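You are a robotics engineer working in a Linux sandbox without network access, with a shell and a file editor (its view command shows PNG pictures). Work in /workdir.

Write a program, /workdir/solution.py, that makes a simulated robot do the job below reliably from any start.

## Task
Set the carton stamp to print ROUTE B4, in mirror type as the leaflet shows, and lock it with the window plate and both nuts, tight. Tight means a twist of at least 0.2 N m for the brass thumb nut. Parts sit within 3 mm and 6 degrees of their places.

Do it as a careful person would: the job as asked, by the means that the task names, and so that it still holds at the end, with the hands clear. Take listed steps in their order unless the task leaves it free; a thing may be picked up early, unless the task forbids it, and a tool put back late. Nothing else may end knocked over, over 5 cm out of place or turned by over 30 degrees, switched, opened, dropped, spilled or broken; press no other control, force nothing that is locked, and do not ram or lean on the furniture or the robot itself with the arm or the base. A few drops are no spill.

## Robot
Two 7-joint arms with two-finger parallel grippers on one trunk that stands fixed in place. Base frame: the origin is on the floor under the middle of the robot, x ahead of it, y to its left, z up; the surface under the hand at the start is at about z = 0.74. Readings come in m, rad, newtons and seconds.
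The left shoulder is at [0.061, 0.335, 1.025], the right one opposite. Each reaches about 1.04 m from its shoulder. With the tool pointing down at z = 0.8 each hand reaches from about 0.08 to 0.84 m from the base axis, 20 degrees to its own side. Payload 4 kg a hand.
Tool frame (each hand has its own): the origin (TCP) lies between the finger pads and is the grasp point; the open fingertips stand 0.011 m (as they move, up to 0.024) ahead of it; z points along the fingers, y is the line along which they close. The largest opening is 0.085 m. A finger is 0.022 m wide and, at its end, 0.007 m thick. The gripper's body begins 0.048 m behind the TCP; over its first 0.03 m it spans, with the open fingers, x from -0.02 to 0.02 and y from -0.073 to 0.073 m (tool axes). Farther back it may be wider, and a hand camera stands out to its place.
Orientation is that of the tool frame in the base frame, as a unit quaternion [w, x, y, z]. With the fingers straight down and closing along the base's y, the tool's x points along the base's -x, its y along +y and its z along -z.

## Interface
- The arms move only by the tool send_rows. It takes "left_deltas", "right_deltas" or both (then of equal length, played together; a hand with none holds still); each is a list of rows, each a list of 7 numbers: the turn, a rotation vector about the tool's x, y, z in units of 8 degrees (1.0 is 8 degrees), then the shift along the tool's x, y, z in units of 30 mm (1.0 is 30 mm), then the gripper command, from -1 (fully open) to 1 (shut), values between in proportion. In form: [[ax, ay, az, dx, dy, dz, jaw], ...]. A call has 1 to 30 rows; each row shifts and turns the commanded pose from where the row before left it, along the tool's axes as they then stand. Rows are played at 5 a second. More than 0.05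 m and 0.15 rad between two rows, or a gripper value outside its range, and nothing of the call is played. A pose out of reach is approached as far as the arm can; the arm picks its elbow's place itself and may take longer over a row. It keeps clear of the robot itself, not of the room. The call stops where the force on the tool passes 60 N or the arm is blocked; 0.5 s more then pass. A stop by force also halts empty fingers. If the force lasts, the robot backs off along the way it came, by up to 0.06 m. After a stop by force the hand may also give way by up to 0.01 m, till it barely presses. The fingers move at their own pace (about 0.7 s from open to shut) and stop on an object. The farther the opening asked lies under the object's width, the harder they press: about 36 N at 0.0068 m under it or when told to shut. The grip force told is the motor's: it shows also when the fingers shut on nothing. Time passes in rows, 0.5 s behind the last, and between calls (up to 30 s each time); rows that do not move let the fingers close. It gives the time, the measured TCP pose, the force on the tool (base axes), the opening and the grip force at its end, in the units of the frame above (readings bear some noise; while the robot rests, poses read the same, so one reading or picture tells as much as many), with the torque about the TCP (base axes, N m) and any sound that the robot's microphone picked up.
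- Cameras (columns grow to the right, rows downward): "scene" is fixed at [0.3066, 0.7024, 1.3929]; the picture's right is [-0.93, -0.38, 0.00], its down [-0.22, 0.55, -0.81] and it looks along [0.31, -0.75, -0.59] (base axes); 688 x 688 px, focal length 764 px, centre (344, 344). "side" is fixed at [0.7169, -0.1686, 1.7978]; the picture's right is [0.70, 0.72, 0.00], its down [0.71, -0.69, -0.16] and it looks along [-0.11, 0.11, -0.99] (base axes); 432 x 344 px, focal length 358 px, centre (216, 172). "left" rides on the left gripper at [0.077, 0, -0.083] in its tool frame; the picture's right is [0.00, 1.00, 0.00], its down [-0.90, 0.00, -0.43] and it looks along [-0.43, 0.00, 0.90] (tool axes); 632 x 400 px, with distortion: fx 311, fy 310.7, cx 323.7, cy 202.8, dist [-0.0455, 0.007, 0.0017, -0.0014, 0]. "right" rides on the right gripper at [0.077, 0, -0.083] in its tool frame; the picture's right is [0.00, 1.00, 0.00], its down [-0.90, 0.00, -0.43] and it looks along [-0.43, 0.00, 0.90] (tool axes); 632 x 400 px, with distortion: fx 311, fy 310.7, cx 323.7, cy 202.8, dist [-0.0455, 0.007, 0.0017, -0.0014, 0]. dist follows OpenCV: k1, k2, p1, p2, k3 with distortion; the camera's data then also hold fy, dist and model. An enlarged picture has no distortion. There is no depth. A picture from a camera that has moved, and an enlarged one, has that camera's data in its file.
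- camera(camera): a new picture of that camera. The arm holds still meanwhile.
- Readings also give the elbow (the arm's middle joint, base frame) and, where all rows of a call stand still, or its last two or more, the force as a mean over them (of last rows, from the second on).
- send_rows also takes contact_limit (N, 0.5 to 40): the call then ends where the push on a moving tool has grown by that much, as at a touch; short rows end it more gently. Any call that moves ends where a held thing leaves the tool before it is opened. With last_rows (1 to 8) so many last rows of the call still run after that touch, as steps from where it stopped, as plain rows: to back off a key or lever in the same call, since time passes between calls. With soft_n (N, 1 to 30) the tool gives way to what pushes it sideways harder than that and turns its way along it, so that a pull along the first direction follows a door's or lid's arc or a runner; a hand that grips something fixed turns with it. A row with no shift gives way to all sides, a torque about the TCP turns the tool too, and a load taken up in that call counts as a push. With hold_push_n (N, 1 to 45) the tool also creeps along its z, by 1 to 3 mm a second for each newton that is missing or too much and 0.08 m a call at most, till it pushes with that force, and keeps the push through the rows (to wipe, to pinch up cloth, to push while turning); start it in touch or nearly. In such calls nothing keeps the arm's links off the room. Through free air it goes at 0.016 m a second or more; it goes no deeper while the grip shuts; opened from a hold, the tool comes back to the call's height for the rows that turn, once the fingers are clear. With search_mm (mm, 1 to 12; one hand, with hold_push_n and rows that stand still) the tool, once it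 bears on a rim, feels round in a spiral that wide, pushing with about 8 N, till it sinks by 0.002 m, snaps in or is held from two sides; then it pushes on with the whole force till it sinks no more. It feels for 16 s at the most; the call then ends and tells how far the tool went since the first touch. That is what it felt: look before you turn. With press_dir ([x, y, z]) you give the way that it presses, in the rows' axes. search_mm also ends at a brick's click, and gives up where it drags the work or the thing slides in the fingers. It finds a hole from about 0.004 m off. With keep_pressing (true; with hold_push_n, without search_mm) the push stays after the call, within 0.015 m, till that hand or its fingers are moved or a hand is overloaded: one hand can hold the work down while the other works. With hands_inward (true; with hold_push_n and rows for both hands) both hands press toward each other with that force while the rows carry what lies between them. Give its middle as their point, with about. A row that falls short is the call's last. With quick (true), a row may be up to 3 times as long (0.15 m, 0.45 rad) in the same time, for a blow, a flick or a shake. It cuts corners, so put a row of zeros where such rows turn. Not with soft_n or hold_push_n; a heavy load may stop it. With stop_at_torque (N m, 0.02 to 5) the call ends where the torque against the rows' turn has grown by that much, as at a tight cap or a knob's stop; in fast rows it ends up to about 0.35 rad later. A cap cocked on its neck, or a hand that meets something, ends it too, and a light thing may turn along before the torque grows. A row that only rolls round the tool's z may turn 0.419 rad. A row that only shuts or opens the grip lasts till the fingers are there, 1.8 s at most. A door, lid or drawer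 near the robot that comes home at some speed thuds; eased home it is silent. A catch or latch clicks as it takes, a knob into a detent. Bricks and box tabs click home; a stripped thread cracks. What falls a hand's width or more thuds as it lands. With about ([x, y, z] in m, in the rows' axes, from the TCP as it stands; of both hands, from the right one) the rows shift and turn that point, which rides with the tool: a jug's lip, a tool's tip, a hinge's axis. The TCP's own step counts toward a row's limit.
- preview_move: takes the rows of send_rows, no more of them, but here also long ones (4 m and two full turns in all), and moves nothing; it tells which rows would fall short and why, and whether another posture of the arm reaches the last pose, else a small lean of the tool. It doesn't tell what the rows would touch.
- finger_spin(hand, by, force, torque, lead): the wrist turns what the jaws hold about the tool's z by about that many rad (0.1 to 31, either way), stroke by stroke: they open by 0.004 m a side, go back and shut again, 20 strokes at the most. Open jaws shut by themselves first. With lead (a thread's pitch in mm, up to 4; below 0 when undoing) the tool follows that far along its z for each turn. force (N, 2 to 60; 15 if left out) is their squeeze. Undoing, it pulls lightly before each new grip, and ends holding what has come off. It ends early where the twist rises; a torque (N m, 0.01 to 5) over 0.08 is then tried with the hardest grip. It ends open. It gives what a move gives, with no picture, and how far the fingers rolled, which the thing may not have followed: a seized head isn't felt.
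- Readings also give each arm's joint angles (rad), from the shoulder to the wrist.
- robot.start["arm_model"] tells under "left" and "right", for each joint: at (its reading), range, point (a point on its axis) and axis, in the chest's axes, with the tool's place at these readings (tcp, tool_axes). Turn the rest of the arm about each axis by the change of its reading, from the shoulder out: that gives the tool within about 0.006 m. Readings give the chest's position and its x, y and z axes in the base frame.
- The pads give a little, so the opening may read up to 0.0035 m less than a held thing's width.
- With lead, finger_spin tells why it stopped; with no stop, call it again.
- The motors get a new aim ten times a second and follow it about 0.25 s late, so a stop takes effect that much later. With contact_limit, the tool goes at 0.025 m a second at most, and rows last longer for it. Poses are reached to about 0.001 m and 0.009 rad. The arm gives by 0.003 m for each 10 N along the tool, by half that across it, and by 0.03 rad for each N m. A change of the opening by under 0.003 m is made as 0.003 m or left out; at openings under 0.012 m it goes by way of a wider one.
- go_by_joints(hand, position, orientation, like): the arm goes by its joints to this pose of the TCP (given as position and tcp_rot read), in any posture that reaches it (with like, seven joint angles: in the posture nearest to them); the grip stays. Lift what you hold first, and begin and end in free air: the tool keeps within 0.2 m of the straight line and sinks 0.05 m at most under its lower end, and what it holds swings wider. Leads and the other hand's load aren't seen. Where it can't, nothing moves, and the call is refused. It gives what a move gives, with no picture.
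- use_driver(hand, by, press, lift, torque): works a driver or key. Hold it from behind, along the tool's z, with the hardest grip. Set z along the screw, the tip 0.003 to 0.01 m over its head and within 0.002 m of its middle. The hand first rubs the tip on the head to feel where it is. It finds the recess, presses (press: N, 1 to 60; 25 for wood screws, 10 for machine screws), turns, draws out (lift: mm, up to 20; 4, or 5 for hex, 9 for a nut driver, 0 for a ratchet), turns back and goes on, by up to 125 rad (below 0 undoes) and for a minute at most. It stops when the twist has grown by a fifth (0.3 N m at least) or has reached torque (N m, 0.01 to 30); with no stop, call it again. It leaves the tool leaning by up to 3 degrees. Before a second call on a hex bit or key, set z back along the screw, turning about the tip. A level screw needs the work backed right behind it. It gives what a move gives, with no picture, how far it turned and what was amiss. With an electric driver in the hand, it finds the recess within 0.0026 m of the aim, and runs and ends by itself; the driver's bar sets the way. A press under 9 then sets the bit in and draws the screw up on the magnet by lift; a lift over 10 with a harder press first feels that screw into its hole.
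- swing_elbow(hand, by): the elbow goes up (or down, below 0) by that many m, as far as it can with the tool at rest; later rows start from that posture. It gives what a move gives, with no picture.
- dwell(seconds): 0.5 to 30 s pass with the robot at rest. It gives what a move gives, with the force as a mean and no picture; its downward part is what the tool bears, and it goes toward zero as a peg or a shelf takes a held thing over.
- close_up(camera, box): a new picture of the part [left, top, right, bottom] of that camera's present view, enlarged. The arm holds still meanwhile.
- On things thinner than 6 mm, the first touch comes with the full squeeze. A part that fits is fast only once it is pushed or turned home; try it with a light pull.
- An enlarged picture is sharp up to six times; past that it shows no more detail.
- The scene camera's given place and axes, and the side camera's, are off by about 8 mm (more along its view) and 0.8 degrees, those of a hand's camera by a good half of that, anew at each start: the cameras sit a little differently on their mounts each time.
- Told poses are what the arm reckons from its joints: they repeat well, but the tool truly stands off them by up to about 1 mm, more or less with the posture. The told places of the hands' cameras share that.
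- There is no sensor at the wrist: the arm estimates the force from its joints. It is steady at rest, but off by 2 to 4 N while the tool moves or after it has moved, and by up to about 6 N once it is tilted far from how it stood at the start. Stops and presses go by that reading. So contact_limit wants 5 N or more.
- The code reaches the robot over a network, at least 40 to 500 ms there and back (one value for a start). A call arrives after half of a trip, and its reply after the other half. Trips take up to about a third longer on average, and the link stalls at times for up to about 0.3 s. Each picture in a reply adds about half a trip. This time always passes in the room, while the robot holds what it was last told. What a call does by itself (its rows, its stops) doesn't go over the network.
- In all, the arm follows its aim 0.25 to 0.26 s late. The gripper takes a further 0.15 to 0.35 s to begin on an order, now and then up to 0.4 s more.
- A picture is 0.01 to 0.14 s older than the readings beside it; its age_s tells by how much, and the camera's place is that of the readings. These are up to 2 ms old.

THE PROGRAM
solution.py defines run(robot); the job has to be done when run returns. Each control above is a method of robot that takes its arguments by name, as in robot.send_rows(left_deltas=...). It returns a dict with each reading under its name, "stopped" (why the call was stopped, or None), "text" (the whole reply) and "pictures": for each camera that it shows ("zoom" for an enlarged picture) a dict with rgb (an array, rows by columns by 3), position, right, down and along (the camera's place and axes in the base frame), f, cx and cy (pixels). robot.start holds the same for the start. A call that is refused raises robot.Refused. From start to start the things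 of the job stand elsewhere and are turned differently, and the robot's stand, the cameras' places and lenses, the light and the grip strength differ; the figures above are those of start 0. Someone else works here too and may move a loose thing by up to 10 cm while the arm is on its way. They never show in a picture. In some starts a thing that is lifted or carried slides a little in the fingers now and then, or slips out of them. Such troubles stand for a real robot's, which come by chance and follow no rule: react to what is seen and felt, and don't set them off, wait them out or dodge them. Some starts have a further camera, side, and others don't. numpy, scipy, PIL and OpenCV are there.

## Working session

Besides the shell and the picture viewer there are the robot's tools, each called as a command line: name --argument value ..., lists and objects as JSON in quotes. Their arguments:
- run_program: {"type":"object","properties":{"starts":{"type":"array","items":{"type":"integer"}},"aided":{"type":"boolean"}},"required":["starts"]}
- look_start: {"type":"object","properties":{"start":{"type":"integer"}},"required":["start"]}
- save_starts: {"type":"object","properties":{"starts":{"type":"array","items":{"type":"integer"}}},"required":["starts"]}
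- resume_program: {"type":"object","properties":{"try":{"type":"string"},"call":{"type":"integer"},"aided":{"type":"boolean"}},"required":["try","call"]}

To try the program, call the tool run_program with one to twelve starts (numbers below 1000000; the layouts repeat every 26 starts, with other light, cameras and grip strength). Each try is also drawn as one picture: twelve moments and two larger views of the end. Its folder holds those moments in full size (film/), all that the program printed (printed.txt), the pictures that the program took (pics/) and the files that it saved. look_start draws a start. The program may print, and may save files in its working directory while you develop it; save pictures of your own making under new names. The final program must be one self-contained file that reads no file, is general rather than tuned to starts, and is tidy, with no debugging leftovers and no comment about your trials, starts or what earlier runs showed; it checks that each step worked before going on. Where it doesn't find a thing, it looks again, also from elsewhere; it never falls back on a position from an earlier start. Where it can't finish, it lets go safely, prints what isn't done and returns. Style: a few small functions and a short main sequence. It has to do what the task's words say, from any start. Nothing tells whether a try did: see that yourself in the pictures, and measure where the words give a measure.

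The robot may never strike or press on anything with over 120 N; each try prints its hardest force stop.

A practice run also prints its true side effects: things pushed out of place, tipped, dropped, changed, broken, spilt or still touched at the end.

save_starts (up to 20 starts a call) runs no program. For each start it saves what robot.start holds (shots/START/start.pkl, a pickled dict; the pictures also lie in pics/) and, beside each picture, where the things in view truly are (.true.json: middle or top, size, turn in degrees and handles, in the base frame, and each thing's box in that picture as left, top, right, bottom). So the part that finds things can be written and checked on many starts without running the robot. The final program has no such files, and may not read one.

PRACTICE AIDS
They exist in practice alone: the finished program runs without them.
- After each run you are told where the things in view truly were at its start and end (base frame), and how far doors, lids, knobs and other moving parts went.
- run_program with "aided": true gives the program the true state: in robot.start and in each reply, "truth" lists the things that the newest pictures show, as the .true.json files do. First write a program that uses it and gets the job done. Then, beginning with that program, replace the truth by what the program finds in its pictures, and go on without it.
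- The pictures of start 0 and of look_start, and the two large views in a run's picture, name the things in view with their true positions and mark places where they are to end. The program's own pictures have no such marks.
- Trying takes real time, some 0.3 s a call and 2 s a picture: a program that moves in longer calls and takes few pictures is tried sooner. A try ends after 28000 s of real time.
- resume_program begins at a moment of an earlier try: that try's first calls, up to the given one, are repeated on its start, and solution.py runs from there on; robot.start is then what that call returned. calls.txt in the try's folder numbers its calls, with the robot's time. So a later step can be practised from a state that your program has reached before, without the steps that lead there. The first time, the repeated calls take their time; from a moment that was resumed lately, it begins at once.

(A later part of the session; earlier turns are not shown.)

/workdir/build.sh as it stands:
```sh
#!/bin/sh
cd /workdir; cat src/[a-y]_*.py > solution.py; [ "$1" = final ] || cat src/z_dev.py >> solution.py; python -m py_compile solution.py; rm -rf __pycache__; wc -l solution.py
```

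```bash
cd /workdir && cat src/f_job.py src/z_dev.py
```

```text
# ---------------------------------------------------------------- looking about

SURVEY = [((0.67, 0.17, 1.06), 25), ((0.53, 0.10, 1.04), 15)]
FURTHER_SURVEY = [((0.62, 0.02, 1.04), 25), ((0.72, 0.30, 1.04), 30), ((0.50, 0.30, 1.02), 10)]
CALIBRATION = [((0, 0.03, 0.08), 270, 0), ((0, 0.07, 0.16), 180, 20), ((0, -0.05, 0.10), 180, 15),
               ((0, 0.0, 0.07), 90, 0), ((-0.01, 0.03, 0.16), 90, -10), ((-0.02, 0.04, 0.08), 30, 0)]
FIND = {'block': find_block, 'nut': find_nut}


class Scout:
    """Moves the hands' cameras about and keeps the bench up to date."""

    def __init__(self, robot):
        self.bench, self.hands = Bench(), [Hand(robot, 'left'), Hand(robot, 'right')]

    def go(self, hand, T, opening=0.085):
        """Takes an empty hand there, with the other one out of the way."""
        self.hands[hand is self.hands[0]].park()
        if gap(hand.at, T)[0] > 0.01:
            hand.rise()
        hand.grip(opening)
        hand.travel(T)

    def overviews(self, hands, *rounds):
        for poses, hand in itertools.product(rounds, hands):
            for position, tilt in poses:
                self.go(hand, tool(np.multiply(position, (1, hand.side, 1)), 180, tilt))
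                yield hand, hand.look()

    def viewpoints(self, point, back, height=TRAVEL_HEIGHT):
        """Hands and poses, so far back from a point, from which it can be seen."""
        solids, options = self.bench.solids(self.bench.stamp), []
        for hand, yaw in itertools.product(self.hands, range(0, 360, 30)):
            T = hand.lean(shift(*point[:2]) @ spin('z', yaw) @ tool((-back, 0, height)))
            clear = clearances(apply(T, gripper_points(0.085)), solids).min() > 0.02
            if clear and hand.reaches(T) and self.bench.in_sight(point, (T @ MOUNT)[:3, 3]):
                options.append((hand, T))
        return options

    def measure_stamp(self, hand):
        """Each arm measures the stamp for itself, and on it the mount of its camera."""
        for _, view in self.overviews([hand], SURVEY, FURTHER_SURVEY):
            score, stamp = find_stamp(view, shift(0.65, 0, STAMP_TOP) @ spin('z', -90), 0.3, range(-40, 41, 4))
            if score > 0.7:
                hand.white, views = hand.white * np.median(view.rgb.reshape(-1, 3), 0), []
                for offset, yaw, tilt in CALIBRATION:
                    hand.move(tool(stamp[:3, 3] + np.multiply(offset, (1, hand.side, 1)), yaw * hand.side, tilt))
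                    views.append(hand.look(stamp[:3, 3], 0.11))
                if measured := calibrate(views, stamp):
                    hand.stamp, hand.correction = measured
                    return hand.stamp
        raise Failed('the stamp is not in sight')

    def get_ready(self):
        bench = self.bench
        for hand in self.hands:
            bench.stamp = self.measure_stamp(hand)
            for _, view in self.overviews([hand], SURVEY):
                score, leaflet = find_leaflet(view, hand.stamp)
                if score > bench.leaflet_score:
                    bench.leaflet_score, bench.leaflet = score, leaflet
                near = hand.stamp @ shift(z=PLATE_REST - STAMP_TOP)
                if bench.rest is None and (plate := find_plate(view, near, 0.3, range(-45, 46, 3))):
                    bench.rest = plate.pose
                    bench.note(plate)
                self.scan(hand, view)

    def scan(self, hand, view):
        """Notes the blocks and nuts that stand in a view and are not known yet, each from an enlarged picture."""
        bench = self.bench
        for kind, find in FIND.items():
            for point in spots(view, kind):
                new = all(norm(point[:2] - thing.pose[:2, 3]) > 0.012 for thing in bench.things)
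                if new and bench.in_sight(point + 0.006 * UP, view.pose[:3, 3]):
                    if thing := find(hand.look(point), point):
                        bench.note(thing)

    def inspect(self, point, kind):
        """Makes out from three sides how a stray thing lies, and notes it."""
        half, height = (0.2, 1.04) if kind == 'plate' else (0.04, TRAVEL_HEIGHT)
        triples = itertools.combinations(self.viewpoints(point + 0.01 * UP, 0.09, height), 3)
        triples, views = [triple for triple in triples if triple[0][0] is triple[2][0]], []
        for hand, T in max(triples, key=spread, default=()):
            self.go(hand, T)
            views.append(hand.look(point, half + 0.015))
        thing = views and find_stray([self.bench.portrait(view, point, half, kind) for view in views], kind, point)
        if thing and slant(thing.pose).round() in {'block': [0], 'nut': [0, 180]}.get(kind, []):
            thing = next(filter(None, (FIND[kind](view, thing.pose[:3, 3]) for view in views)), None)
        if thing:
            self.bench.note(thing)

    def locate(self, name, goal):
        """The thing of this name that is nearest to the goal, or a fallen block that may be it."""
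        bench, kind, inspected = self.bench, kind_of(name), []
        hands = self.hands[::-1] if bench.trail and bench.trail[-1][1] < 0 else self.hands
        looks, strays = self.overviews(hands, SURVEY, FURTHER_SURVEY), []
        while not (known := bench.named(name) or bench.named(kind)):
            if strays:
                point = strays.pop()
                if all(norm(point - other) > 0.02 for other in inspected):
                    inspected.append(point)
                    self.inspect(point, kind)
            elif look := next(looks, None):
                self.scan(*look)
                strays = bench.strays(look[1], kind)
                note('strays', name, strays)
            else:
                raise Failed(f'{name} is not in sight')
        return min(known, key=lambda thing: gap(thing.pose, goal)[0])

    def find_front(self, block):
        """An O looks the same upside down; only its front bears a label."""
        options = []
        for face in (block.pose, block.pose @ spin('z', 180)):
            label = apply(face, (0, -0.012, 0.018))
            options += [(unit((T @ MOUNT)[:3, 3] - label) @ face[:3, 1] + T[2, 2], hand, T, face)
                        for hand, T in self.viewpoints(label, 0.04)]
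        for _, hand, T, face in sorted(options, key=lambda option: option[0])[:5]:
            self.go(hand, T)
            block.pose = face
            if not self.look_again(hand, block):
                return
            contrast = label_contrast(hand.look(block.middle), block.pose)
            note('label', contrast)
            if not 0.2 < contrast < 0.35:
                block.pose, block.front_known = block.pose @ spin('z', 180 * (contrast < 0.3)), True
                return
        raise Failed('the label of the O cannot be made out')

    def look_again(self, hand, thing):
        """Tells whether the thing is still where it was, and brings its pose up to date."""
        view = hand.look()
        if thing.kind == 'plate':
            seen = find_plate(view, thing.pose, 0.02, range(-10, 11, 2))
        else:
            seen = FIND[thing.kind](hand.look(thing.middle), thing.pose[:3, 3], 0.6)
        there = False
        if seen and seen.name == thing.name:
            turns = {'nut': range(360), 'O': (0, 180)}.get(thing.name, [0])
            now = min((seen.pose @ spin('z', turn) for turn in turns), key=lambda T: gap(T, thing.pose)[1])
            note('seen', thing.name, gap(now, thing.pose))
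            thing.pose, there = now, gap(now, thing.pose)[1] < 15
        if not there:
            note('gone', thing.name)
            self.bench.miss(thing)
        self.scan(hand, view)
        return there


def spread(viewpoints):
    return min(gap(A, B)[1] for (_, A), (_, B) in itertools.combinations(viewpoints, 2))


# ---------------------------------------------------------------- handling

PECKS = sorted(grid(ruler(0.002, 0.001), ruler(0.002, 0.001)).reshape(-1, 3), key=norm)[:21]


def lower(load, rim, pecks=PECKS):
    """Lowers the held thing to its goal; where it meets the rim above that, it tries again a little aside."""
    hand, target = load.hand, load.goal @ inv(load.inside)
    # The thing may have slid down between the fingers, and fingers that reach below it land first.
    slack, tips = 0.0065, apply(target, gripper_points(load.grasp.width))[:, 2].min()
    if load.goal[2, 3] > STAMP_TOP:
        slack += np.clip(STAMP_TOP - tips, 0, 0.012)
    hand.travel(shift(z=rim + 0.012) @ target)
    for index, peck in enumerate(pecks):
        target = load.goal @ pose(peck) @ inv(load.inside)
        if index:
            hand.move(shift(z=rim + 0.008) @ target, 0.01)
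        hand.feel_to(shift(z=-0.014) @ target)
        height = hand.at[2, 3] - target[2, 3]
        note('touch', peck[:2] * 1000, (hand.at - target)[:3, 3] * 1000, slack * 1000)
        if height < -0.006:
            break
        if height < slack:
            return
    raise Failed(f'{load.thing.name} does not go into its place')


def set_down(load):
    hand, target = load.hand, load.goal @ inv(load.inside)
    hand.travel(shift(z=0.02) @ target)
    hand.feel_to(shift(z=-0.01) @ target)
    hand.release()


def over_stud(load, z):
    return pose((*load.goal[:2, 3], z), rotvec(load.goal @ load.grasp.holding))


class Job(Scout):
    """The steps of the job."""

    def __init__(self, robot):
        super().__init__(robot)
        self.spare = {}

    def pick(self, thing, places):
        """One try at taking a thing; gives the load, or None if the plan has to be made anew."""
        bench = self.bench
        if thing.name == 'O' and not thing.front_known:
            return self.find_front(thing)
        load = bench.plan(self.hands, thing, places)
        hand, grasp, hover = load.hand, load.grasp, shift(z=0.11)
        self.go(hand, eased(hover @ thing.pose @ grasp.closing, 0.3), grasp.opening)
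        there = thing.fallen or self.look_again(hand, thing)
        load.origin, target = thing.pose, thing.pose @ grasp.closing
        bench.tried.append(target)
        if not there or bench.pose_cost(hand, target, grasp, bench.solids(hand.stamp, thing)) == np.inf:
            note('no longer fits', there)
            return None
        hand.move(hover @ target)
        hand.move(shift(z=0.04) @ target, 0.02)
        if not hand.feel_to(target, 10):
            hand.move(shift(z=0.0007) @ hand.at)
        if hand.at[2, 3] < target[2, 3] + 0.003:
            hand.grip(0)
        note('gripped', thing.name, hand.width, (hand.at - target)[:3, 3] * 1000)
        if abs(hand.width - grasp.width + 0.0005) > (0.002 if load.final else 0.005):
            hand.release()
            bench.miss(thing)
            return None
        # The pads centre and square the thing; along them it stays as it stood.
        off = inv(hand.at) @ target
        load.inside = pose(off[:3, 3] * (1, 0, 1), rotvec(off) * (0, 1, 0)) @ inv(grasp.holding)
        hand.load = load
        return load

    def bring(self, name, places, put):
        """Fetches a thing and has put() set it into one of its places; starts over where that goes wrong."""
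        patience, reason = 20, f'{name} could not be taken'
        while patience > 0:
            load = None
            try:
                load = self.pick(self.locate(name, places(self.hands[0])[0]), places)
                if load and load.final:
                    put(load)
                    load.thing.placed, self.bench.tried = True, []
                    return load
                if load:
                    set_down(load)
                    load.thing.pose = load.goal
                    if load.thing.fallen:
                        self.bench.miss(load.thing)
            except Lost:
                note('LOST', name, load.hand.at[:3, 3])
                self.spare = self.spare or {spare.name: spare.pose for spare in self.bench.things
                                            if spare.name in set(GLYPHS) - set(TEXT)}
                self.bench.miss(load.thing, load.hand.at[:3, 3])
                load.hand.release()
            except Failed as trouble:
                note('FAILED', str(trouble))
                patience, reason = patience - 4, trouble
                self.let_go()
            patience -= 1
        raise Failed(reason)

    def let_go(self):
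        """Puts what is held back where it was taken, or else straight down, and lifts the hands."""
        for hand in self.hands:
            if load := hand.load:
                load.goal = load.thing.pose = load.origin
                self.bench.miss(load.thing)
                with contextlib.suppress(Lost):
                    try:
                        set_down(load)
                    except Failed:
                        hand.feel_to(shift(z=TABLE - hand.at[2, 3]) @ hand.at)
                self.bench.trail.append(hand.at[:3, 3])
            hand.release()

    def feel_height(self, hand, T, opening):
        """How far above the origin of the tool pose T the fingertips meet something."""
        target = T @ shift(z=-fingertip(opening))
        self.go(hand, shift(z=0.025) @ target, opening)
        hand.feel_to(shift(z=-0.006) @ target)
        height = hand.at[2, 3] - target[2, 3]
        hand.rise()
        note('height', height * 1000)
        return height

    def set_type(self, index):
        def put(load):
            lower(load, POCKET_DEPTH)
            load.hand.release()
            top = load.goal @ shift(z=0.0348)
            for hand, T in [(load.hand, load.hand.aim)] + self.viewpoints(top[:3, 3] + 0.004 * UP, 0.0)[::4]:
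                self.go(hand, T)
                view = hand.look(top[:3, 3])
                score, name, seen = match(view, top, FACES, 0.0005, orange, 0.003, (0, 180))
                note('set', score, name, gap(seen, top))
                if score > 0.6 and name == TEXT[index] and (name == 'O' or gap(seen, top)[1] < 90):
                    load.thing.pose = load.goal
                    return
            raise Lost

        self.bring(TEXT[index], lambda hand: [hand.stamp @ shift((3 - index) * POCKET_PITCH, 0, -POCKET_DEPTH)], put)

    def lay_plate(self):
        def put(load):
            # The fingertips land on the stamp first; from there the studs guide the plate down.
            lower(load, 0.024)
            load.hand.release()
            load.thing.pose = load.goal
            options = [(hand, hand.stamp @ shift(z=NUT_SEAT) @ spin('z', yaw) @ DOWN)
                       for hand in self.hands for yaw in (0, 180)]
            hand, T = min(options, key=lambda option: option[0].strain(option[1]))
            if not any(abs(self.feel_height(hand, T, 0.028)) < 0.0035 for _ in range(2)):
                raise Lost

        self.bring('plate', lambda hand: [hand.stamp @ shift(z=PLATE_SEAT)], put)

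    def turn_nut(self, load, by, torque):
        """Turns a nut on its stud, from the height at which it was last seen; gives the twist that stopped it."""
        hand, nut = load.hand, load.thing
        if not hand.load:
            self.go(hand, over_stud(load, nut.pose[2, 3] + 0.0045 + fingertip(0.0255)), 0.037)
        hand.load = None
        rolled, twist = hand.spin(by, torque)
        note('spin', by, rolled, twist, hand.width, hand.at[2, 3] * 1000 - 800)
        nut.pose = follow_nut(hand.look(nut.middle), nut.pose)
        return twist

    def run_down(self, load):
        """Sets a nut on its stud and turns it till it meets the plate; takes it off again if it does not."""
        hand, nut = load.hand, load.thing
        lower(load, 0, PECKS[:1])
        nut.pose = load.goal
        for _ in range(7):
            twist = self.turn_nut(load, 12.5, 0.06)
            if hand.width < 0.02:
                raise Lost
            if twist and nut.pose[2, 3] < STAMP_TOP + NUT_SEAT + 0.0025:
                return
        for _ in range(5):
            self.turn_nut(load, -12.5, 1)
            if hand.jaw == 1:
                hand.load = load
                break
        raise Failed('a nut does not run down its stud')

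    def start_nut(self, side):
        def studs(hand):
            return [hand.stamp @ shift(STUD_X * side, 0, STUD_TOP) @ spin('z', yaw) for yaw in range(0, 360, 30)]

        return self.bring('nut', studs, self.run_down)

    def lock(self):
        """One nut alone would tip the plate, so the first is eased off till the second is down too."""
        first = self.start_nut(1)
        self.turn_nut(first, -5.5, 1)
        second = self.start_nut(-1)
        for _ in range(3):
            twists = [self.turn_nut(load, 12.5, TIGHT) for load in (second, first, second)]
            heights = [self.feel_height(load.hand, over_stud(load, STAMP_TOP + NUT_SEAT + 0.013), 0)
                       for load in (second, first)]
            if min(twists) > 0.25 and max(heights) < 0.0022:
                return
            if heights[0] < heights[1]:
                first, second = second, first
            self.turn_nut(first, -8, 1)
        raise Failed('the nuts do not come tight with the plate level')

    def tidy_up(self):
        """Puts back any spare type that a falling thing has knocked."""
        for name, home in self.spare.items():
            for thing in self.bench.named(name):
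                self.bench.miss(thing)
            distance, angle = gap(self.locate(name, home).pose, home)
            if distance > 0.03 or angle > 20:
                self.bring(name, lambda hand: [home], set_down)


def run(robot):
    job = Job(robot)
    steps = {'finding the stamp and the parts': job.get_ready}
    steps.update({f'setting the {name}': functools.partial(job.set_type, index) for index, name in enumerate(TEXT)})
    steps.update({'laying the plate': job.lay_plate, 'tightening the nuts': job.lock, 'tidying up': job.tidy_up})
    try:
        for step in list(steps):
            steps[step]()
            del steps[step]
        print('The stamp is set to ROUTE B4 and locked.')
    except (Failed, robot.Refused) as trouble:
        print(f'Stopped: {trouble}. Not done: {", ".join(steps)}.')
    for hand in job.hands:
        with contextlib.suppress(Failed, robot.Refused):
            job.let_go()
            hand.park()


import pickle, traceback, time as _time
_LOG = []
_F = open('dev.txt', 'w')
_R = {'t': 0, 'n': 0, 'truth': None}
def _fmt(x):
    if isinstance(x, (float, np.floating)): return '%.4g' % x
    if isinstance(x, np.ndarray): return np.array2string(x, precision=3 if abs(x).max() < 1 and len(x) == 3 and x[2] > 0.7 else 1, suppress_small=True)
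    if isinstance(x, (tuple, list)): return '(' + ' '.join(map(_fmt, x)) + ')'
    return str(x).replace('stopped in ', '')[:90]
def note(*a):
    _F.write('#%d t%.0f ' % (_R['n'], _R['t']) + ' '.join(map(_fmt, a)) + '\n'); _F.flush()
    _LOG.append(('note', _R['n'], a))
class _Spy:
    def __init__(self, robot): self._r = robot; self.start = robot.start; self.Refused = robot.Refused
    def __getattr__(self, name):
        f = getattr(self._r, name)
        def g(**k):
            r = f(**k); _R['n'] += 1; _R['t'] = r.get('t', _R['t'])
            _LOG.append((name, _R['n'], {a: b for a, b in k.items()}, {a: b for a, b in r.items() if a != 'pictures'}, {c: {a: b for a, b in p.items() if a != 'rgb'} for c, p in r.get('pictures', {}).items()}))
            if 'pictures' in r and 'zoom' in r['pictures']: _PICS[_R['n']] = cv2.imencode('.png', r['pictures']['zoom']['rgb'])[1]
            s = r.get('stopped')
            if s and 'changed by as much' not in s and 'sank' not in s and 'twist' not in s: note('STOP', name, s)
            return r
        return g
_PICS = {}
DROP = {}
SKIP = ()
_play = Hand.play
_D = {'rng': None, 'load': None, 'left': None, 'done': {}}
def _dropping(self, way, **options):
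    load = self.load
    if load is not None and DROP and not options and load.final and self.aim[2, 3] + way[-1][2, 3] > 1.68:
        name = load.thing.name
        if _D['load'] is not load:
            _D['load'], _D['left'] = load, None
            if _D['done'].get(name, 0) < DROP.get(name, 0):
                _D['done'][name] = _D['done'].get(name, 0) + 1
                _D['left'] = _D['rng'].integers(3, 10 + max(int(gap(load.origin, load.goal)[0] / 0.035), int(gap(load.origin, load.goal)[1] / 7)))
        if _D['left'] is not None:
            if _D['left'] < len(way) or way[-1][2, 3] < self.aim[2, 3] - 0.01:
                k = max(1, min(int(_D['left']), len(way) - 1)); _D['left'] = None; self.load = None
                _play(self, way[:k]); self.jaw = 1 - 2 * (self.width + 0.012) / 0.085; _play(self, (way[k:] + way[-1:] * 4)[:4]); self.jaw = 1
                note('INJECTED', name); raise Lost
            _D['left'] -= len(way)
    return _play(self, way, **options)
Hand.play = _dropping
_run = run
_Job = Job
class Job(_Job):
    def __init__(self, robot):
        _Job.__init__(self, robot); _R['job'] = self
        for name in SKIP: setattr(self, name, lambda *a: None)
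def run(robot):
    _D['rng'] = np.random.default_rng(int(abs(robot.start['left_position'][0]) * 1e6))
    try:
        _run(_Spy(robot))
    except Exception:
        note('CRASH'); _F.write(traceback.format_exc()); _F.flush(); print(traceback.format_exc()[-300:])
    finally:
        j = _R['job']
        pickle.dump(dict(log=_LOG, pics=_PICS, cal={h.name: (h.white, h.correction, h.stamp) for h in j.hands}), open('log.pkl', 'wb'))
```

```bash
cd /workdir && ./build.sh && tail -3 solution.py && cat dv.sh sub.py show.py calls.py && ls runs | tail -5
```

```text
1443 solution.py
    finally:
        j = _R['job']
        pickle.dump(dict(log=_LOG, pics=_PICS, cal={h.name: (h.white, h.correction, h.stamp) for h in j.hands}), open('log.pkl', 'wb'))
#!/bin/sh
# dv.sh RUN [from-pattern]
grep -v -E " set |follow| nut 0\.[0-9]+ [01]| label " /workdir/runs/$1/dev.txt | sed -n "/${2:-.}/,\$p" | cut -c1-${3:-130}
def sub(f,a,b,n=1):
    f='/workdir/src/'+[x for x in __import__('os').listdir('/workdir/src') if x.startswith(f)][0]
    s=open(f).read(); assert a in s,(f,a); open(f,'w').write(s.replace(a,b) if n==0 else s.replace(a,b,n))
def between(f,a,b,new):
    f='/workdir/src/'+[x for x in __import__('os').listdir('/workdir/src') if x.startswith(f)][0]
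    s=open(f).read(); i=s.index(a); j=s.index(b,i) if b else len(s); open(f,'w').write(s[:i]+new+s[j:])
import pickle,sys,glob,cv2,numpy as np
from data import sheet,bgr
def rundir(x):
    g=sorted(glob.glob(f'/workdir/runs/{x}*')) if '_' in x else sorted(glob.glob(f'/workdir/runs/*_start{x}'))
    g=[a for a in g if '_' not in x or a.endswith(x)] or g
    return g[-1]
def load(x): return pickle.load(open(rundir(x)+'/log.pkl','rb'))
def pic(d,n):
    e=[e for e in d['log'] if e[0]!='note' and e[1]==n][0]
    p=dict(e[4]['zoom']); p['rgb']=cv2.imdecode(d['pics'][n],1); return e,p
if __name__=='__main__':
    d=load(sys.argv[1]); cols=int(sys.argv[2]); W=int(sys.argv[3]); ims=[]
    for n in map(int,sys.argv[4:]):
        e,p=pic(d,n); x=bgr(p['rgb'],1.4)[::-1,::-1]; k=min(W/x.shape[1],W/x.shape[0])
        x=cv2.resize(x,None,fx=k,fy=k,interpolation=cv2.INTER_AREA); cv2.putText(x,str(n),(4,16),0,0.55,(0,255,255),1); ims.append(x)
    sheet(ims,cols)
import sys
from show import *
d=load(sys.argv[1]); a,b=int(sys.argv[2]),int(sys.argv[3])
np.set_printoptions(precision=3,suppress=True,linewidth=200)
for e in d['log']:
    if e[0]!='note' and a<=e[1]<=b and e[0]!='close_up':
        k=e[2]; h='left' if 'left_deltas' in k or k.get('hand')=='left' else 'right'; r=e[3]
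        rows=k.get(h+'_deltas',[])
        print(e[1],e[0],h,len(rows),'L',np.array(r['left_position']),'R',np.array(r['right_position']),'w %.3f'%r[h+'_grip_width'],'F',np.round(r[h+'_ft_force']),'q',np.round(r[h+'_joint angles'],1),(r.get('stopped') or '')[:60])
        if len(sys.argv)>4: print('   ',r['text'][:int(sys.argv[4])].replace('\n',' '))
021_start56
021_start57
022_start37
022_start53
022_start72
```

run_program --starts '[104,106,110,111,112,113,114,116,117,118,119,120]' --aided true

```text
start 104: the program ran to its end; ended at 1078 s after 342 calls; force stops 0; side effects: none; picture: runs/023_start104/film.png
truly, at the start (base frame, m): letter r block middle [0.757, 0.256, 0.758], turned 67.0 degrees; letter o block middle [0.566, -0.081, 0.758], turned -172.0 degrees; letter u block middle [0.575, -0.205, 0.758], turned -36.0 degrees; letter t block middle [0.505, 0.314, 0.758], turned 169.0 degrees; letter e block middle [0.798, -0.314, 0.758], turned 180.0 degrees; letter b block middle [0.571, 0.135, 0.758], turned 108.0 degrees; figure four block middle [0.546, -0.016, 0.758], turned -115.0 degrees; window plate middle [0.795, -0.03, 0.757], turned -90.0 degrees; brass thumb nut middle [0.496, 0.164, 0.746], turned -94.0 degrees; brass thumb nut middle [0.499, -0.194, 0.746], turned 141.0 degrees; carton stamp middle [0.665, -0.03, 0.795], turned -90.0 degrees; figure seven block middle [0.635, -0.29, 0.758], turned -95.0 degrees; figure two block middle [0.675, 0.17, 0.758], turned -96.0 degrees
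truly, at the end (base frame, m): letter r block middle [0.665, -0.093, 0.832], turned -91.0 degrees; letter o block middle [0.665, -0.072, 0.832], turned -90.0 degrees; letter u block middle [0.665, -0.051, 0.832], turned -90.0 degrees; letter t block middle [0.665, -0.03, 0.832], turned -90.0 degrees; letter e block middle [0.665, -0.009, 0.832], turned -90.0 degrees; letter b block middle [0.665, 0.012, 0.832], turned -90.0 degrees; figure four block middle [0.665, 0.033, 0.832], turned -90.0 degrees; window plate middle [0.665, -0.031, 0.829], turned -90.0 degrees; brass thumb nut middle [0.665, 0.082, 0.838], turned -135.0 degrees; brass thumb nut middle [0.665, -0.142, 0.838], turned 173.0 degrees; black thumb nut middle [0.575, 0.482, 0.746], turned 90.0 degrees; black thumb nut middle [0.575, 0.54, 0.746], turned 90.0 degrees; figure seven block middle [0.635, -0.29, 0.758], turned -95.0 degrees; black thumb nut middle [0.633, 0.482, 0.746], turned 90.0 degrees; black thumb nut middle [0.633, 0.54, 0.746], turned 90.0 degrees; arch beam middle [0.697, 0.453, 0.748], turned -90.0 degrees
The stamp is set to ROUTE B4 and locked.

start 106: the program ran to its end; ended at 2002 s after 720 calls; force stops 0; side effects: set stamp tipped; picture: runs/023_start106/film.png
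truly, at the start (base frame, m): letter r block middle [0.779, 0.324, 0.758], turned 157.0 degrees; letter o block middle [0.775, -0.179, 0.758], turned 78.0 degrees; letter u block middle [0.533, 0.051, 0.758], turned 156.0 degrees; letter t block middle [0.45, 0.064, 0.758], turned 97.0 degrees; letter e block middle [0.587, 0.075, 0.758], turned -14.0 degrees; letter b block middle [0.715, 0.339, 0.758], turned -127.0 degrees; figure four block middle [0.744, 0.106, 0.758], turned -14.0 degrees; window plate middle [0.795, 0.07, 0.757], turned -90.0 degrees; brass thumb nut middle [0.735, 0.229, 0.746], turned -80.0 degrees; brass thumb nut middle [0.72, -0.189, 0.746], turned 39.0 degrees; figure seven block middle [0.635, -0.19, 0.758], turned -95.0 degrees; carton stamp middle [0.665, 0.07, 0.795], turned -90.0 degrees
truly, at the end (base frame, m): letter r block middle [0.591, 0.048, 0.77], turned -40.0 degrees; letter o block middle [0.575, 0.062, 0.769], turned -40.0 degrees; letter u block middle [0.559, 0.076, 0.769], turned -40.0 degrees; letter t block middle [0.543, 0.089, 0.768], turned -40.0 degrees; letter e block middle [0.527, 0.103, 0.767], turned -40.0 degrees; letter b block middle [0.512, 0.117, 0.766], turned -40.0 degrees; figure four block middle [0.496, 0.13, 0.765], turned -40.0 degrees; window plate middle [0.546, 0.091, 0.768], turned -40.0 degrees; brass thumb nut middle [0.454, 0.156, 0.763], turned 157.0 degrees; brass thumb nut middle [0.625, 0.011, 0.772], turned -174.0 degrees; black thumb nut middle [0.575, 0.582, 0.746], turned 90.0 degrees; figure two block middle [0.675, 0.27, 0.758], turned -96.0 degrees; figure seven block middle [0.635, -0.19, 0.758], turned -95.0 degrees; black thumb nut middle [0.633, 0.582, 0.746], turned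 90.0 degrees; black thumb nut middle [0.575, 0.64, 0.746], turned 90.0 degrees; carton stamp middle [0.568, 0.117, 0.773], turned -41.0 degrees
Stopped: nut is not in sight. Not done: tightening the nuts, tidying up.

start 110: the program ran to its end; ended at 1062 s after 338 calls; force stops 0; side effects: none; picture: runs/023_start110/film.png
truly, at the start (base frame, m): letter r block middle [0.581, 0.221, 0.758], turned 132.0 degrees; letter o block middle [0.607, -0.28, 0.758], turned -7.0 degrees; letter u block middle [0.793, -0.282, 0.758], turned 14.0 degrees; letter t block middle [0.686, 0.179, 0.758], turned 10.0 degrees; letter e block middle [0.503, -0.126, 0.758], turned -103.0 degrees; letter b block middle [0.597, 0.137, 0.758], turned -25.0 degrees; figure four block middle [0.556, -0.128, 0.758], turned -155.0 degrees; window plate middle [0.795, -0.08, 0.757], turned -90.0 degrees; brass thumb nut middle [0.413, 0.0, 0.746], turned 167.0 degrees; brass thumb nut middle [0.554, 0.067, 0.746], turned 126.0 degrees; figure two block middle [0.675, 0.12, 0.758], turned -96.0 degrees; carton stamp middle [0.665, -0.08, 0.795], turned -90.0 degrees; figure seven block middle [0.635, -0.34, 0.758], turned -95.0 degrees
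truly, at the end (base frame, m): letter r block middle [0.664, -0.144, 0.832], turned -91.0 degrees; letter o block middle [0.665, -0.122, 0.832], turned -90.0 degrees; letter u block middle [0.665, -0.101, 0.832], turned -92.0 degrees; letter t block middle [0.665, -0.081, 0.832], turned -90.0 degrees; letter e block middle [0.665, -0.059, 0.832], turned -89.0 degrees; letter b block middle [0.665, -0.038, 0.832], turned -90.0 degrees; figure four block middle [0.665, -0.017, 0.832], turned -90.0 degrees; window plate middle [0.664, -0.081, 0.829], turned -90.0 degrees; brass thumb nut middle [0.665, 0.032, 0.838], turned 134.0 degrees; brass thumb nut middle [0.665, -0.192, 0.838], turned 152.0 degrees; black thumb nut middle [0.575, 0.432, 0.746], turned 90.0 degrees; black thumb nut middle [0.575, 0.49, 0.746], turned 90.0 degrees; figure seven block middle [0.635, -0.34, 0.758], turned -95.0 degrees; black thumb nut middle [0.633, 0.432, 0.746], turned 90.0 degrees; black thumb nut middle [0.633, 0.49, 0.746], turned 90.0 degrees; arch beam middle [0.697, 0.403, 0.748], turned -90.0 degrees
The stamp is set to ROUTE B4 and locked.

start 111: the program ran to its end; ended at 1713 s after 452 calls; force stops 0; side effects: none; picture: runs/023_start111/film.png
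truly, at the start (base frame, m): letter r block middle [0.561, 0.288, 0.758], turned 158.0 degrees; letter o block middle [0.743, -0.333, 0.758], turned -68.0 degrees; letter u block middle [0.571, -0.226, 0.758], turned 71.0 degrees; letter t block middle [0.744, 0.247, 0.758], turned 99.0 degrees; letter e block middle [0.566, -0.079, 0.758], turned -120.0 degrees; letter b block middle [0.55, 0.064, 0.758], turned 104.0 degrees; figure four block middle [0.749, -0.243, 0.758], turned 130.0 degrees; window plate middle [0.845, -0.03, 0.757], turned -90.0 degrees; brass thumb nut middle [0.607, 0.068, 0.746], turned -97.0 degrees; brass thumb nut middle [0.548, 0.122, 0.746], turned -36.0 degrees; figure seven block middle [0.685, -0.29, 0.758], turned -95.0 degrees; carton stamp middle [0.715, -0.03, 0.795], turned -90.0 degrees
truly, at the end (base frame, m): letter r block middle [0.716, -0.093, 0.832], turned -90.0 degrees; letter o block middle [0.716, -0.073, 0.832], turned -90.0 degrees; letter u block middle [0.716, -0.051, 0.832], turned -89.0 degrees; letter t block middle [0.716, -0.03, 0.832], turned -90.0 degrees; letter e block middle [0.715, -0.01, 0.832], turned -90.0 degrees; letter b block middle [0.715, 0.012, 0.832], turned -90.0 degrees; figure four block middle [0.715, 0.032, 0.832], turned -90.0 degrees; window plate middle [0.715, -0.031, 0.829], turned -90.0 degrees; brass thumb nut middle [0.715, 0.082, 0.838], turned 161.0 degrees; brass thumb nut middle [0.715, -0.142, 0.84], turned 165.0 degrees; black thumb nut middle [0.625, 0.482, 0.746], turned 90.0 degrees; black thumb nut middle [0.625, 0.54, 0.746], turned 90.0 degrees; figure seven block middle [0.685, -0.29, 0.758], turned -95.0 degrees; black thumb nut middle [0.683, 0.482,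 0.746], turned 90.0 degrees; black thumb nut middle [0.683, 0.54, 0.746], turned 90.0 degrees; arch beam middle [0.747, 0.453, 0.748], turned -90.0 degrees
Stopped: the nuts do not come tight with the plate level. Not done: tightening the nuts, tidying up.

start 112: the program ran to its end; ended at 1019 s after 328 calls; force stops 0; side effects: none; picture: runs/023_start112/film.png
truly, at the start (base frame, m): letter r block middle [0.782, 0.312, 0.758], turned -11.0 degrees; letter o block middle [0.542, 0.093, 0.758], turned -65.0 degrees; letter u block middle [0.584, 0.049, 0.758], turned 79.0 degrees; letter t block middle [0.672, 0.342, 0.758], turned 127.0 degrees; letter e block middle [0.72, -0.131, 0.758], turned -154.0 degrees; letter b block middle [0.583, 0.346, 0.758], turned -103.0 degrees; figure four block middle [0.559, -0.128, 0.758], turned -143.0 degrees; window plate middle [0.795, 0.07, 0.757], turned -90.0 degrees; brass thumb nut middle [0.556, 0.16, 0.746], turned -154.0 degrees; brass thumb nut middle [0.422, 0.016, 0.746], turned 65.0 degrees; figure seven block middle [0.635, -0.19, 0.758], turned -95.0 degrees; carton stamp middle [0.665, 0.07, 0.795], turned -90.0 degrees
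truly, at the end (base frame, m): letter r block middle [0.665, 0.008, 0.832], turned -90.0 degrees; letter o block middle [0.664, 0.028, 0.832], turned -90.0 degrees; letter u block middle [0.665, 0.049, 0.832], turned -90.0 degrees; letter t block middle [0.665, 0.07, 0.832], turned -90.0 degrees; letter e block middle [0.665, 0.091, 0.832], turned -90.0 degrees; letter b block middle [0.665, 0.113, 0.832], turned -90.0 degrees; figure four block middle [0.665, 0.133, 0.832], turned -90.0 degrees; window plate middle [0.664, 0.07, 0.829], turned -90.0 degrees; brass thumb nut middle [0.664, -0.042, 0.838], turned -128.0 degrees; brass thumb nut middle [0.666, 0.182, 0.838], turned 15.0 degrees; black thumb nut middle [0.575, 0.582, 0.746], turned 90.0 degrees; figure two block middle [0.675, 0.27, 0.758], turned -96.0 degrees; figure seven block middle [0.635, -0.19, 0.758], turned -95.0 degrees; black thumb nut middle [0.633, 0.582, 0.746], turned 90.0 degrees; black thumb nut middle [0.575, 0.64, 0.746], turned 90.0 degrees; arch beam middle [0.697, 0.553, 0.748], turned -90.0 degrees
The stamp is set to ROUTE B4 and locked.

start 113: the program ran to its end; ended at 1590 s after 549 calls; force stops 0; side effects: none; picture: runs/023_start113/film.png
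truly, at the start (base frame, m): letter r block middle [0.798, 0.211, 0.758], turned -103.0 degrees; letter o block middle [0.591, -0.362, 0.758], turned -168.0 degrees; letter u block middle [0.7, -0.292, 0.758], turned -169.0 degrees; letter t block middle [0.59, 0.202, 0.758], turned 102.0 degrees; letter e block middle [0.492, -0.247, 0.758], turned -91.0 degrees; letter b block middle [0.564, -0.204, 0.758], turned -8.0 degrees; figure four block middle [0.605, -0.155, 0.758], turned 176.0 degrees; window plate middle [0.795, -0.076, 0.757], turned -88.0 degrees; brass thumb nut middle [0.519, 0.006, 0.746], turned 95.0 degrees; brass thumb nut middle [0.492, 0.056, 0.746], turned 71.0 degrees; figure seven block middle [0.635, -0.34, 0.758], turned -95.0 degrees; carton stamp middle [0.665, -0.08, 0.795], turned -90.0 degrees; figure two block middle [0.675, 0.12, 0.758], turned -96.0 degrees
truly, at the end (base frame, m): letter r block middle [0.665, -0.143, 0.832], turned -90.0 degrees; letter o block middle [0.665, -0.123, 0.832], turned -90.0 degrees; letter u block middle [0.665, -0.101, 0.832], turned -90.0 degrees; letter t block middle [0.665, -0.08, 0.832], turned -90.0 degrees; letter e block middle [0.665, -0.059, 0.832], turned -89.0 degrees; letter b block middle [0.665, -0.038, 0.832], turned -90.0 degrees; figure four block middle [0.665, -0.017, 0.832], turned -90.0 degrees; window plate middle [0.665, -0.08, 0.829], turned -90.0 degrees; brass thumb nut middle [0.665, -0.192, 0.838], turned 139.0 degrees; brass thumb nut middle [0.665, 0.032, 0.838], turned 50.0 degrees; black thumb nut middle [0.575, 0.432, 0.746], turned 90.0 degrees; black thumb nut middle [0.575, 0.49, 0.746], turned 90.0 degrees; figure seven block middle [0.635, -0.34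, 0.758], turned -95.0 degrees; black thumb nut middle [0.633, 0.432, 0.746], turned 90.0 degrees; black thumb nut middle [0.633, 0.49, 0.746], turned 90.0 degrees; arch beam middle [0.697, 0.403, 0.748], turned -90.0 degrees
The stamp is set to ROUTE B4 and locked.

start 114: the program ran to its end; ended at 1262 s after 436 calls; force stops 0; side effects: none; picture: runs/023_start114/film.png
truly, at the start (base frame, m): letter r block middle [0.671, 0.306, 0.758], turned -130.0 degrees; letter o block middle [0.728, -0.081, 0.758], turned -107.0 degrees; letter u block middle [0.573, -0.07, 0.758], turned 106.0 degrees; letter t block middle [0.739, 0.034, 0.758], turned 56.0 degrees; letter e block middle [0.624, -0.364, 0.758], turned -172.0 degrees; letter b block middle [0.533, 0.046, 0.758], turned 163.0 degrees; figure four block middle [0.499, -0.12, 0.758], turned 64.0 degrees; window plate middle [0.795, 0.02, 0.757], turned -90.0 degrees; brass thumb nut middle [0.522, -0.013, 0.746], turned 41.0 degrees; brass thumb nut middle [0.532, 0.152, 0.746], turned 26.0 degrees; carton stamp middle [0.665, 0.02, 0.795], turned -90.0 degrees; figure two block middle [0.675, 0.22, 0.758], turned -96.0 degrees; figure seven block middle [0.635, -0.24, 0.758], turned -95.0 degrees
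truly, at the end (base frame, m): letter r block middle [0.664, -0.043, 0.832], turned -90.0 degrees; letter o block middle [0.665, -0.022, 0.832], turned -90.0 degrees; letter u block middle [0.665, -0.001, 0.832], turned -90.0 degrees; letter t block middle [0.665, 0.02, 0.832], turned -90.0 degrees; letter e block middle [0.665, 0.041, 0.832], turned -90.0 degrees; letter b block middle [0.665, 0.062, 0.832], turned -91.0 degrees; figure four block middle [0.665, 0.083, 0.832], turned -90.0 degrees; window plate middle [0.664, 0.02, 0.829], turned -90.0 degrees; brass thumb nut middle [0.665, -0.092, 0.838], turned 25.0 degrees; brass thumb nut middle [0.665, 0.132, 0.838], turned -12.0 degrees; black thumb nut middle [0.575, 0.532, 0.746], turned 90.0 degrees; figure seven block middle [0.635, -0.24, 0.758], turned -95.0 degrees; black thumb nut middle [0.575, 0.59, 0.746], turned 90.0 degrees; black thumb nut middle [0.633, 0.532, 0.746], turned 90.0 degrees; black thumb nut middle [0.633, 0.59, 0.746], turned 90.0 degrees; figure two block middle [0.675, 0.22, 0.758], turned -96.0 degrees
The stamp is set to ROUTE B4 and locked.

start 116: the program ran to its end; ended at 1152 s after 372 calls; force stops 0; side effects: none; picture: runs/023_start116/film.png
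truly, at the start (base frame, m): letter r block middle [0.624, 0.229, 0.758], turned 130.0 degrees; letter o block middle [0.72, -0.186, 0.758], turned -69.0 degrees; letter u block middle [0.539, 0.015, 0.758], turned -152.0 degrees; letter t block middle [0.927, 0.295, 0.758], turned -133.0 degrees; letter e block middle [0.558, 0.084, 0.758], turned -17.0 degrees; letter b block middle [0.636, 0.334, 0.758], turned 17.0 degrees; figure four block middle [0.59, -0.163, 0.758], turned 144.0 degrees; window plate middle [0.795, 0.02, 0.757], turned -90.0 degrees; brass thumb nut middle [0.487, 0.148, 0.746], turned 116.0 degrees; brass thumb nut middle [0.56, -0.077, 0.746], turned 18.0 degrees; figure seven block middle [0.635, -0.24, 0.758], turned -95.0 degrees; figure two block middle [0.675, 0.22, 0.758], turned -96.0 degrees; carton stamp middle [0.665, 0.02, 0.795], turned -90.0 degrees; black thumb nut middle [0.575, 0.532, 0.746], turned 90.0 degrees; arch post middle [0.77, 0.458, 0.817], turned 90.0 degrees
truly, at the end (base frame, m): letter r block middle [0.664, -0.043, 0.832], turned -90.0 degrees; letter o block middle [0.664, -0.022, 0.832], turned -90.0 degrees; letter u block middle [0.665, -0.001, 0.832], turned -89.0 degrees; letter t block middle [0.665, 0.02, 0.832], turned -90.0 degrees; letter e block middle [0.665, 0.041, 0.832], turned -90.0 degrees; letter b block middle [0.665, 0.062, 0.832], turned -90.0 degrees; figure four block middle [0.665, 0.083, 0.832], turned -90.0 degrees; window plate middle [0.665, 0.02, 0.829], turned -90.0 degrees; brass thumb nut middle [0.665, 0.132, 0.838], turned 72.0 degrees; brass thumb nut middle [0.665, -0.092, 0.838], turned 51.0 degrees; black thumb nut middle [0.575, 0.532, 0.746], turned 90.0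 degrees; black thumb nut middle [0.575, 0.59, 0.746], turned 90.0 degrees; figure seven block middle [0.635, -0.24, 0.758], turned -95.0 degrees; black thumb nut middle [0.633, 0.532, 0.746], turned 90.0 degrees; black thumb nut middle [0.633, 0.59, 0.746], turned 90.0 degrees; figure two block middle [0.675, 0.22, 0.758], turned -96.0 degrees
The stamp is set to ROUTE B4 and locked.

start 117: the program ran to its end; ended at 1165 s after 350 calls; force stops 0; side effects: none; picture: runs/023_start117/film.png
truly, at the start (base frame, m): letter r block middle [0.705, 0.344, 0.758], turned -3.0 degrees; letter o block middle [0.449, -0.136, 0.758], turned 20.0 degrees; letter u block middle [0.774, -0.252, 0.758], turned -50.0 degrees; letter t block middle [0.506, 0.17, 0.758], turned 46.0 degrees; letter e block middle [0.665, -0.178, 0.758], turned -141.0 degrees; letter b block middle [0.739, 0.155, 0.758], turned -17.0 degrees; figure four block middle [0.73, -0.158, 0.758], turned -58.0 degrees; window plate middle [0.795, 0.02, 0.757], turned -90.0 degrees; brass thumb nut middle [0.62, 0.282, 0.746], turned 123.0 degrees; brass thumb nut middle [0.539, -0.054, 0.746], turned -44.0 degrees; figure two block middle [0.675, 0.22, 0.758], turned -96.0 degrees; carton stamp middle [0.665, 0.02, 0.795], turned -90.0 degrees; letter a block middle [0.755, 0.22, 0.758], turned -88.0 degrees; arch post middle [0.77, 0.458, 0.817], turned 90.0 degrees; figure seven block middle [0.635, -0.24, 0.758], turned -95.0 degrees; black thumb nut middle [0.575, 0.532, 0.746], turned 90.0 degrees
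truly, at the end (base frame, m): letter r block middle [0.664, -0.043, 0.832], turned -91.0 degrees; letter o block middle [0.665, -0.022, 0.832], turned -90.0 degrees; letter u block middle [0.665, -0.001, 0.832], turned -90.0 degrees; letter t block middle [0.665, 0.02, 0.832], turned -91.0 degrees; letter e block middle [0.665, 0.041, 0.832], turned -90.0 degrees; letter b block middle [0.665, 0.062, 0.832], turned -90.0 degrees; figure four block middle [0.665, 0.083, 0.832], turned -90.0 degrees; window plate middle [0.665, 0.019, 0.829], turned -90.0 degrees; brass thumb nut middle [0.665, 0.132, 0.838], turned 132.0 degrees; brass thumb nut middle [0.665, -0.092, 0.838], turned -14.0 degrees; black thumb nut middle [0.575, 0.532, 0.746], turned 90.0 degrees; black thumb nut middle [0.575, 0.59, 0.746], turned 90.0 degrees; figure seven block middle [0.635, -0.24, 0.758], turned -95.0 degrees; black thumb nut middle [0.633, 0.532, 0.746], turned 90.0 degrees; black thumb nut middle [0.633, 0.59, 0.746], turned 90.0 degrees; figure two block middle [0.675, 0.22, 0.758], turned -96.0 degrees
The stamp is set to ROUTE B4 and locked.

start 118: the program ran to its end; ended at 1601 s after 512 calls; force stops 0; side effects: none; picture: runs/023_start118/film.png
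truly, at the start (base frame, m): letter r block middle [0.68, 0.26, 0.758], turned 76.0 degrees; letter o block middle [0.475, -0.044, 0.758], turned 32.0 degrees; letter u block middle [0.739, 0.122, 0.758], turned 179.0 degrees; letter t block middle [0.561, -0.118, 0.758], turned -180.0 degrees; letter e block middle [0.602, -0.087, 0.758], turned -31.0 degrees; letter b block middle [0.565, 0.23, 0.758], turned 31.0 degrees; figure four block middle [0.474, -0.161, 0.758], turned 57.0 degrees; window plate middle [0.795, -0.03, 0.757], turned -90.0 degrees; brass thumb nut middle [0.56, 0.162, 0.746], turned -54.0 degrees; brass thumb nut middle [0.478, 0.049, 0.746], turned -138.0 degrees; carton stamp middle [0.665, -0.03, 0.795], turned -90.0 degrees; figure seven block middle [0.635, -0.29, 0.758], turned -95.0 degrees
truly, at the end (base frame, m): letter r block middle [0.665, -0.093, 0.832], turned -90.0 degrees; letter o block middle [0.665, -0.071, 0.832], turned -90.0 degrees; letter u block middle [0.665, -0.051, 0.832], turned -90.0 degrees; letter t block middle [0.665, -0.03, 0.832], turned -89.0 degrees; letter e block middle [0.665, -0.009, 0.832], turned -90.0 degrees; letter b block middle [0.665, 0.013, 0.832], turned -90.0 degrees; figure four block middle [0.665, 0.033, 0.832], turned -90.0 degrees; window plate middle [0.664, -0.029, 0.829], turned -90.0 degrees; brass thumb nut middle [0.665, -0.142, 0.839], turned 127.0 degrees; brass thumb nut middle [0.665, 0.082, 0.838], turned 99.0 degrees; black thumb nut middle [0.575, 0.482, 0.746], turned 90.0 degrees; black thumb nut middle [0.575, 0.54, 0.746], turned 90.0 degrees; figure seven block middle [0.635, -0.29, 0.758], turned -95.0 degrees; black thumb nut middle [0.633, 0.482, 0.746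], turned 90.0 degrees; black thumb nut middle [0.633, 0.54, 0.746], turned 90.0 degrees; arch beam middle [0.697, 0.453, 0.748], turned -90.0 degrees
The stamp is set to ROUTE B4 and locked.

start 119: the program ran to its end; ended at 1176 s after 363 calls; force stops 0; side effects: none; picture: runs/023_start119/film.png
truly, at the start (base frame, m): letter r block middle [0.735, 0.339, 0.758], turned -124.0 degrees; letter o block middle [0.678, -0.234, 0.758], turned -180.0 degrees; letter u block middle [0.609, -0.385, 0.758], turned -40.0 degrees; letter t block middle [0.568, -0.043, 0.758], turned -150.0 degrees; letter e block middle [0.579, -0.137, 0.758], turned 141.0 degrees; letter b block middle [0.494, -0.053, 0.758], turned 142.0 degrees; figure four block middle [0.747, -0.175, 0.758], turned 18.0 degrees; window plate middle [0.795, 0.02, 0.757], turned -90.0 degrees; brass thumb nut middle [0.509, -0.119, 0.746], turned -81.0 degrees; brass thumb nut middle [0.604, 0.307, 0.746], turned -55.0 degrees; figure seven block middle [0.635, -0.24, 0.758], turned -95.0 degrees; carton stamp middle [0.665, 0.02, 0.795], turned -90.0 degrees; figure two block middle [0.675, 0.22, 0.758], turned -96.0 degrees
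truly, at the end (base frame, m): letter r block middle [0.664, -0.043, 0.832], turned -91.0 degrees; letter o block middle [0.665, -0.022, 0.832], turned -90.0 degrees; letter u block middle [0.665, -0.001, 0.832], turned -90.0 degrees; letter t block middle [0.665, 0.02, 0.832], turned -90.0 degrees; letter e block middle [0.665, 0.041, 0.832], turned -90.0 degrees; letter b block middle [0.665, 0.062, 0.832], turned -90.0 degrees; figure four block middle [0.665, 0.083, 0.832], turned -90.0 degrees; window plate middle [0.665, 0.02, 0.829], turned -91.0 degrees; brass thumb nut middle [0.664, -0.092, 0.838], turned -55.0 degrees; brass thumb nut middle [0.665, 0.132, 0.838], turned -62.0 degrees; black thumb nut middle [0.575, 0.532, 0.746], turned 90.0 degrees; black thumb nut middle [0.575, 0.59, 0.746], turned 90.0 degrees; figure seven block middle [0.635, -0.24, 0.758], turned -95.0 degrees; black thumb nut middle [0.633, 0.532, 0.746], turned 90.0 degrees; black thumb nut middle [0.633, 0.59, 0.746], turned 90.0 degrees; figure two block middle [0.675, 0.22, 0.758], turned -96.0 degrees
The stamp is set to ROUTE B4 and locked.

start 120: the program ran to its end; ended at 1088 s after 324 calls; force stops 0; side effects: none; picture: runs/023_start120/film.png
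truly, at the start (base frame, m): letter r block middle [0.622, 0.305, 0.758], turned -110.0 degrees; letter o block middle [0.53, -0.024, 0.758], turned 8.0 degrees; letter u block middle [0.481, -0.054, 0.758], turned 123.0 degrees; letter t block middle [0.764, 0.408, 0.758], turned 90.0 degrees; letter e block middle [0.74, 0.049, 0.758], turned 161.0 degrees; letter b block middle [0.602, 0.357, 0.758], turned -135.0 degrees; figure four block middle [0.524, -0.18, 0.758], turned -121.0 degrees; window plate middle [0.795, 0.07, 0.757], turned -90.0 degrees; brass thumb nut middle [0.702, 0.38, 0.746], turned -127.0 degrees; brass thumb nut middle [0.471, 0.042, 0.746], turned -171.0 degrees; figure two block middle [0.675, 0.27, 0.758], turned -96.0 degrees; carton stamp middle [0.665, 0.07, 0.795], turned -90.0 degrees; letter a block middle [0.755, 0.27, 0.758], turned -88.0 degrees; figure seven block middle [0.635, -0.19, 0.758], turned -95.0 degrees; arch post middle [0.77, 0.508, 0.817], turned 90.0 degrees; black thumb nut middle [0.575, 0.582, 0.746], turned 90.0 degrees
truly, at the end (base frame, m): letter r block middle [0.664, 0.007, 0.832], turned -90.0 degrees; letter o block middle [0.665, 0.028, 0.832], turned -91.0 degrees; letter u block middle [0.665, 0.049, 0.832], turned -90.0 degrees; letter t block middle [0.665, 0.07, 0.832], turned -90.0 degrees; letter e block middle [0.665, 0.091, 0.832], turned -90.0 degrees; letter b block middle [0.665, 0.112, 0.832], turned -90.0 degrees; figure four block middle [0.665, 0.133, 0.832], turned -90.0 degrees; window plate middle [0.665, 0.069, 0.829], turned -90.0 degrees; brass thumb nut middle [0.665, 0.182, 0.838], turned -112.0 degrees; brass thumb nut middle [0.665, -0.042, 0.838], turned -126.0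 degrees; black thumb nut middle [0.575, 0.582, 0.746], turned 90.0 degrees; figure two block middle [0.675, 0.27, 0.758], turned -96.0 degrees; black thumb nut middle [0.633, 0.582, 0.746], turned 90.0 degrees; figure seven block middle [0.635, -0.19, 0.758], turned -95.0 degrees; black thumb nut middle [0.575, 0.64, 0.746], turned 90.0 degrees; arch beam middle [0.697, 0.553, 0.748], turned -90.0 degrees
The stamp is set to ROUTE B4 and locked.
```

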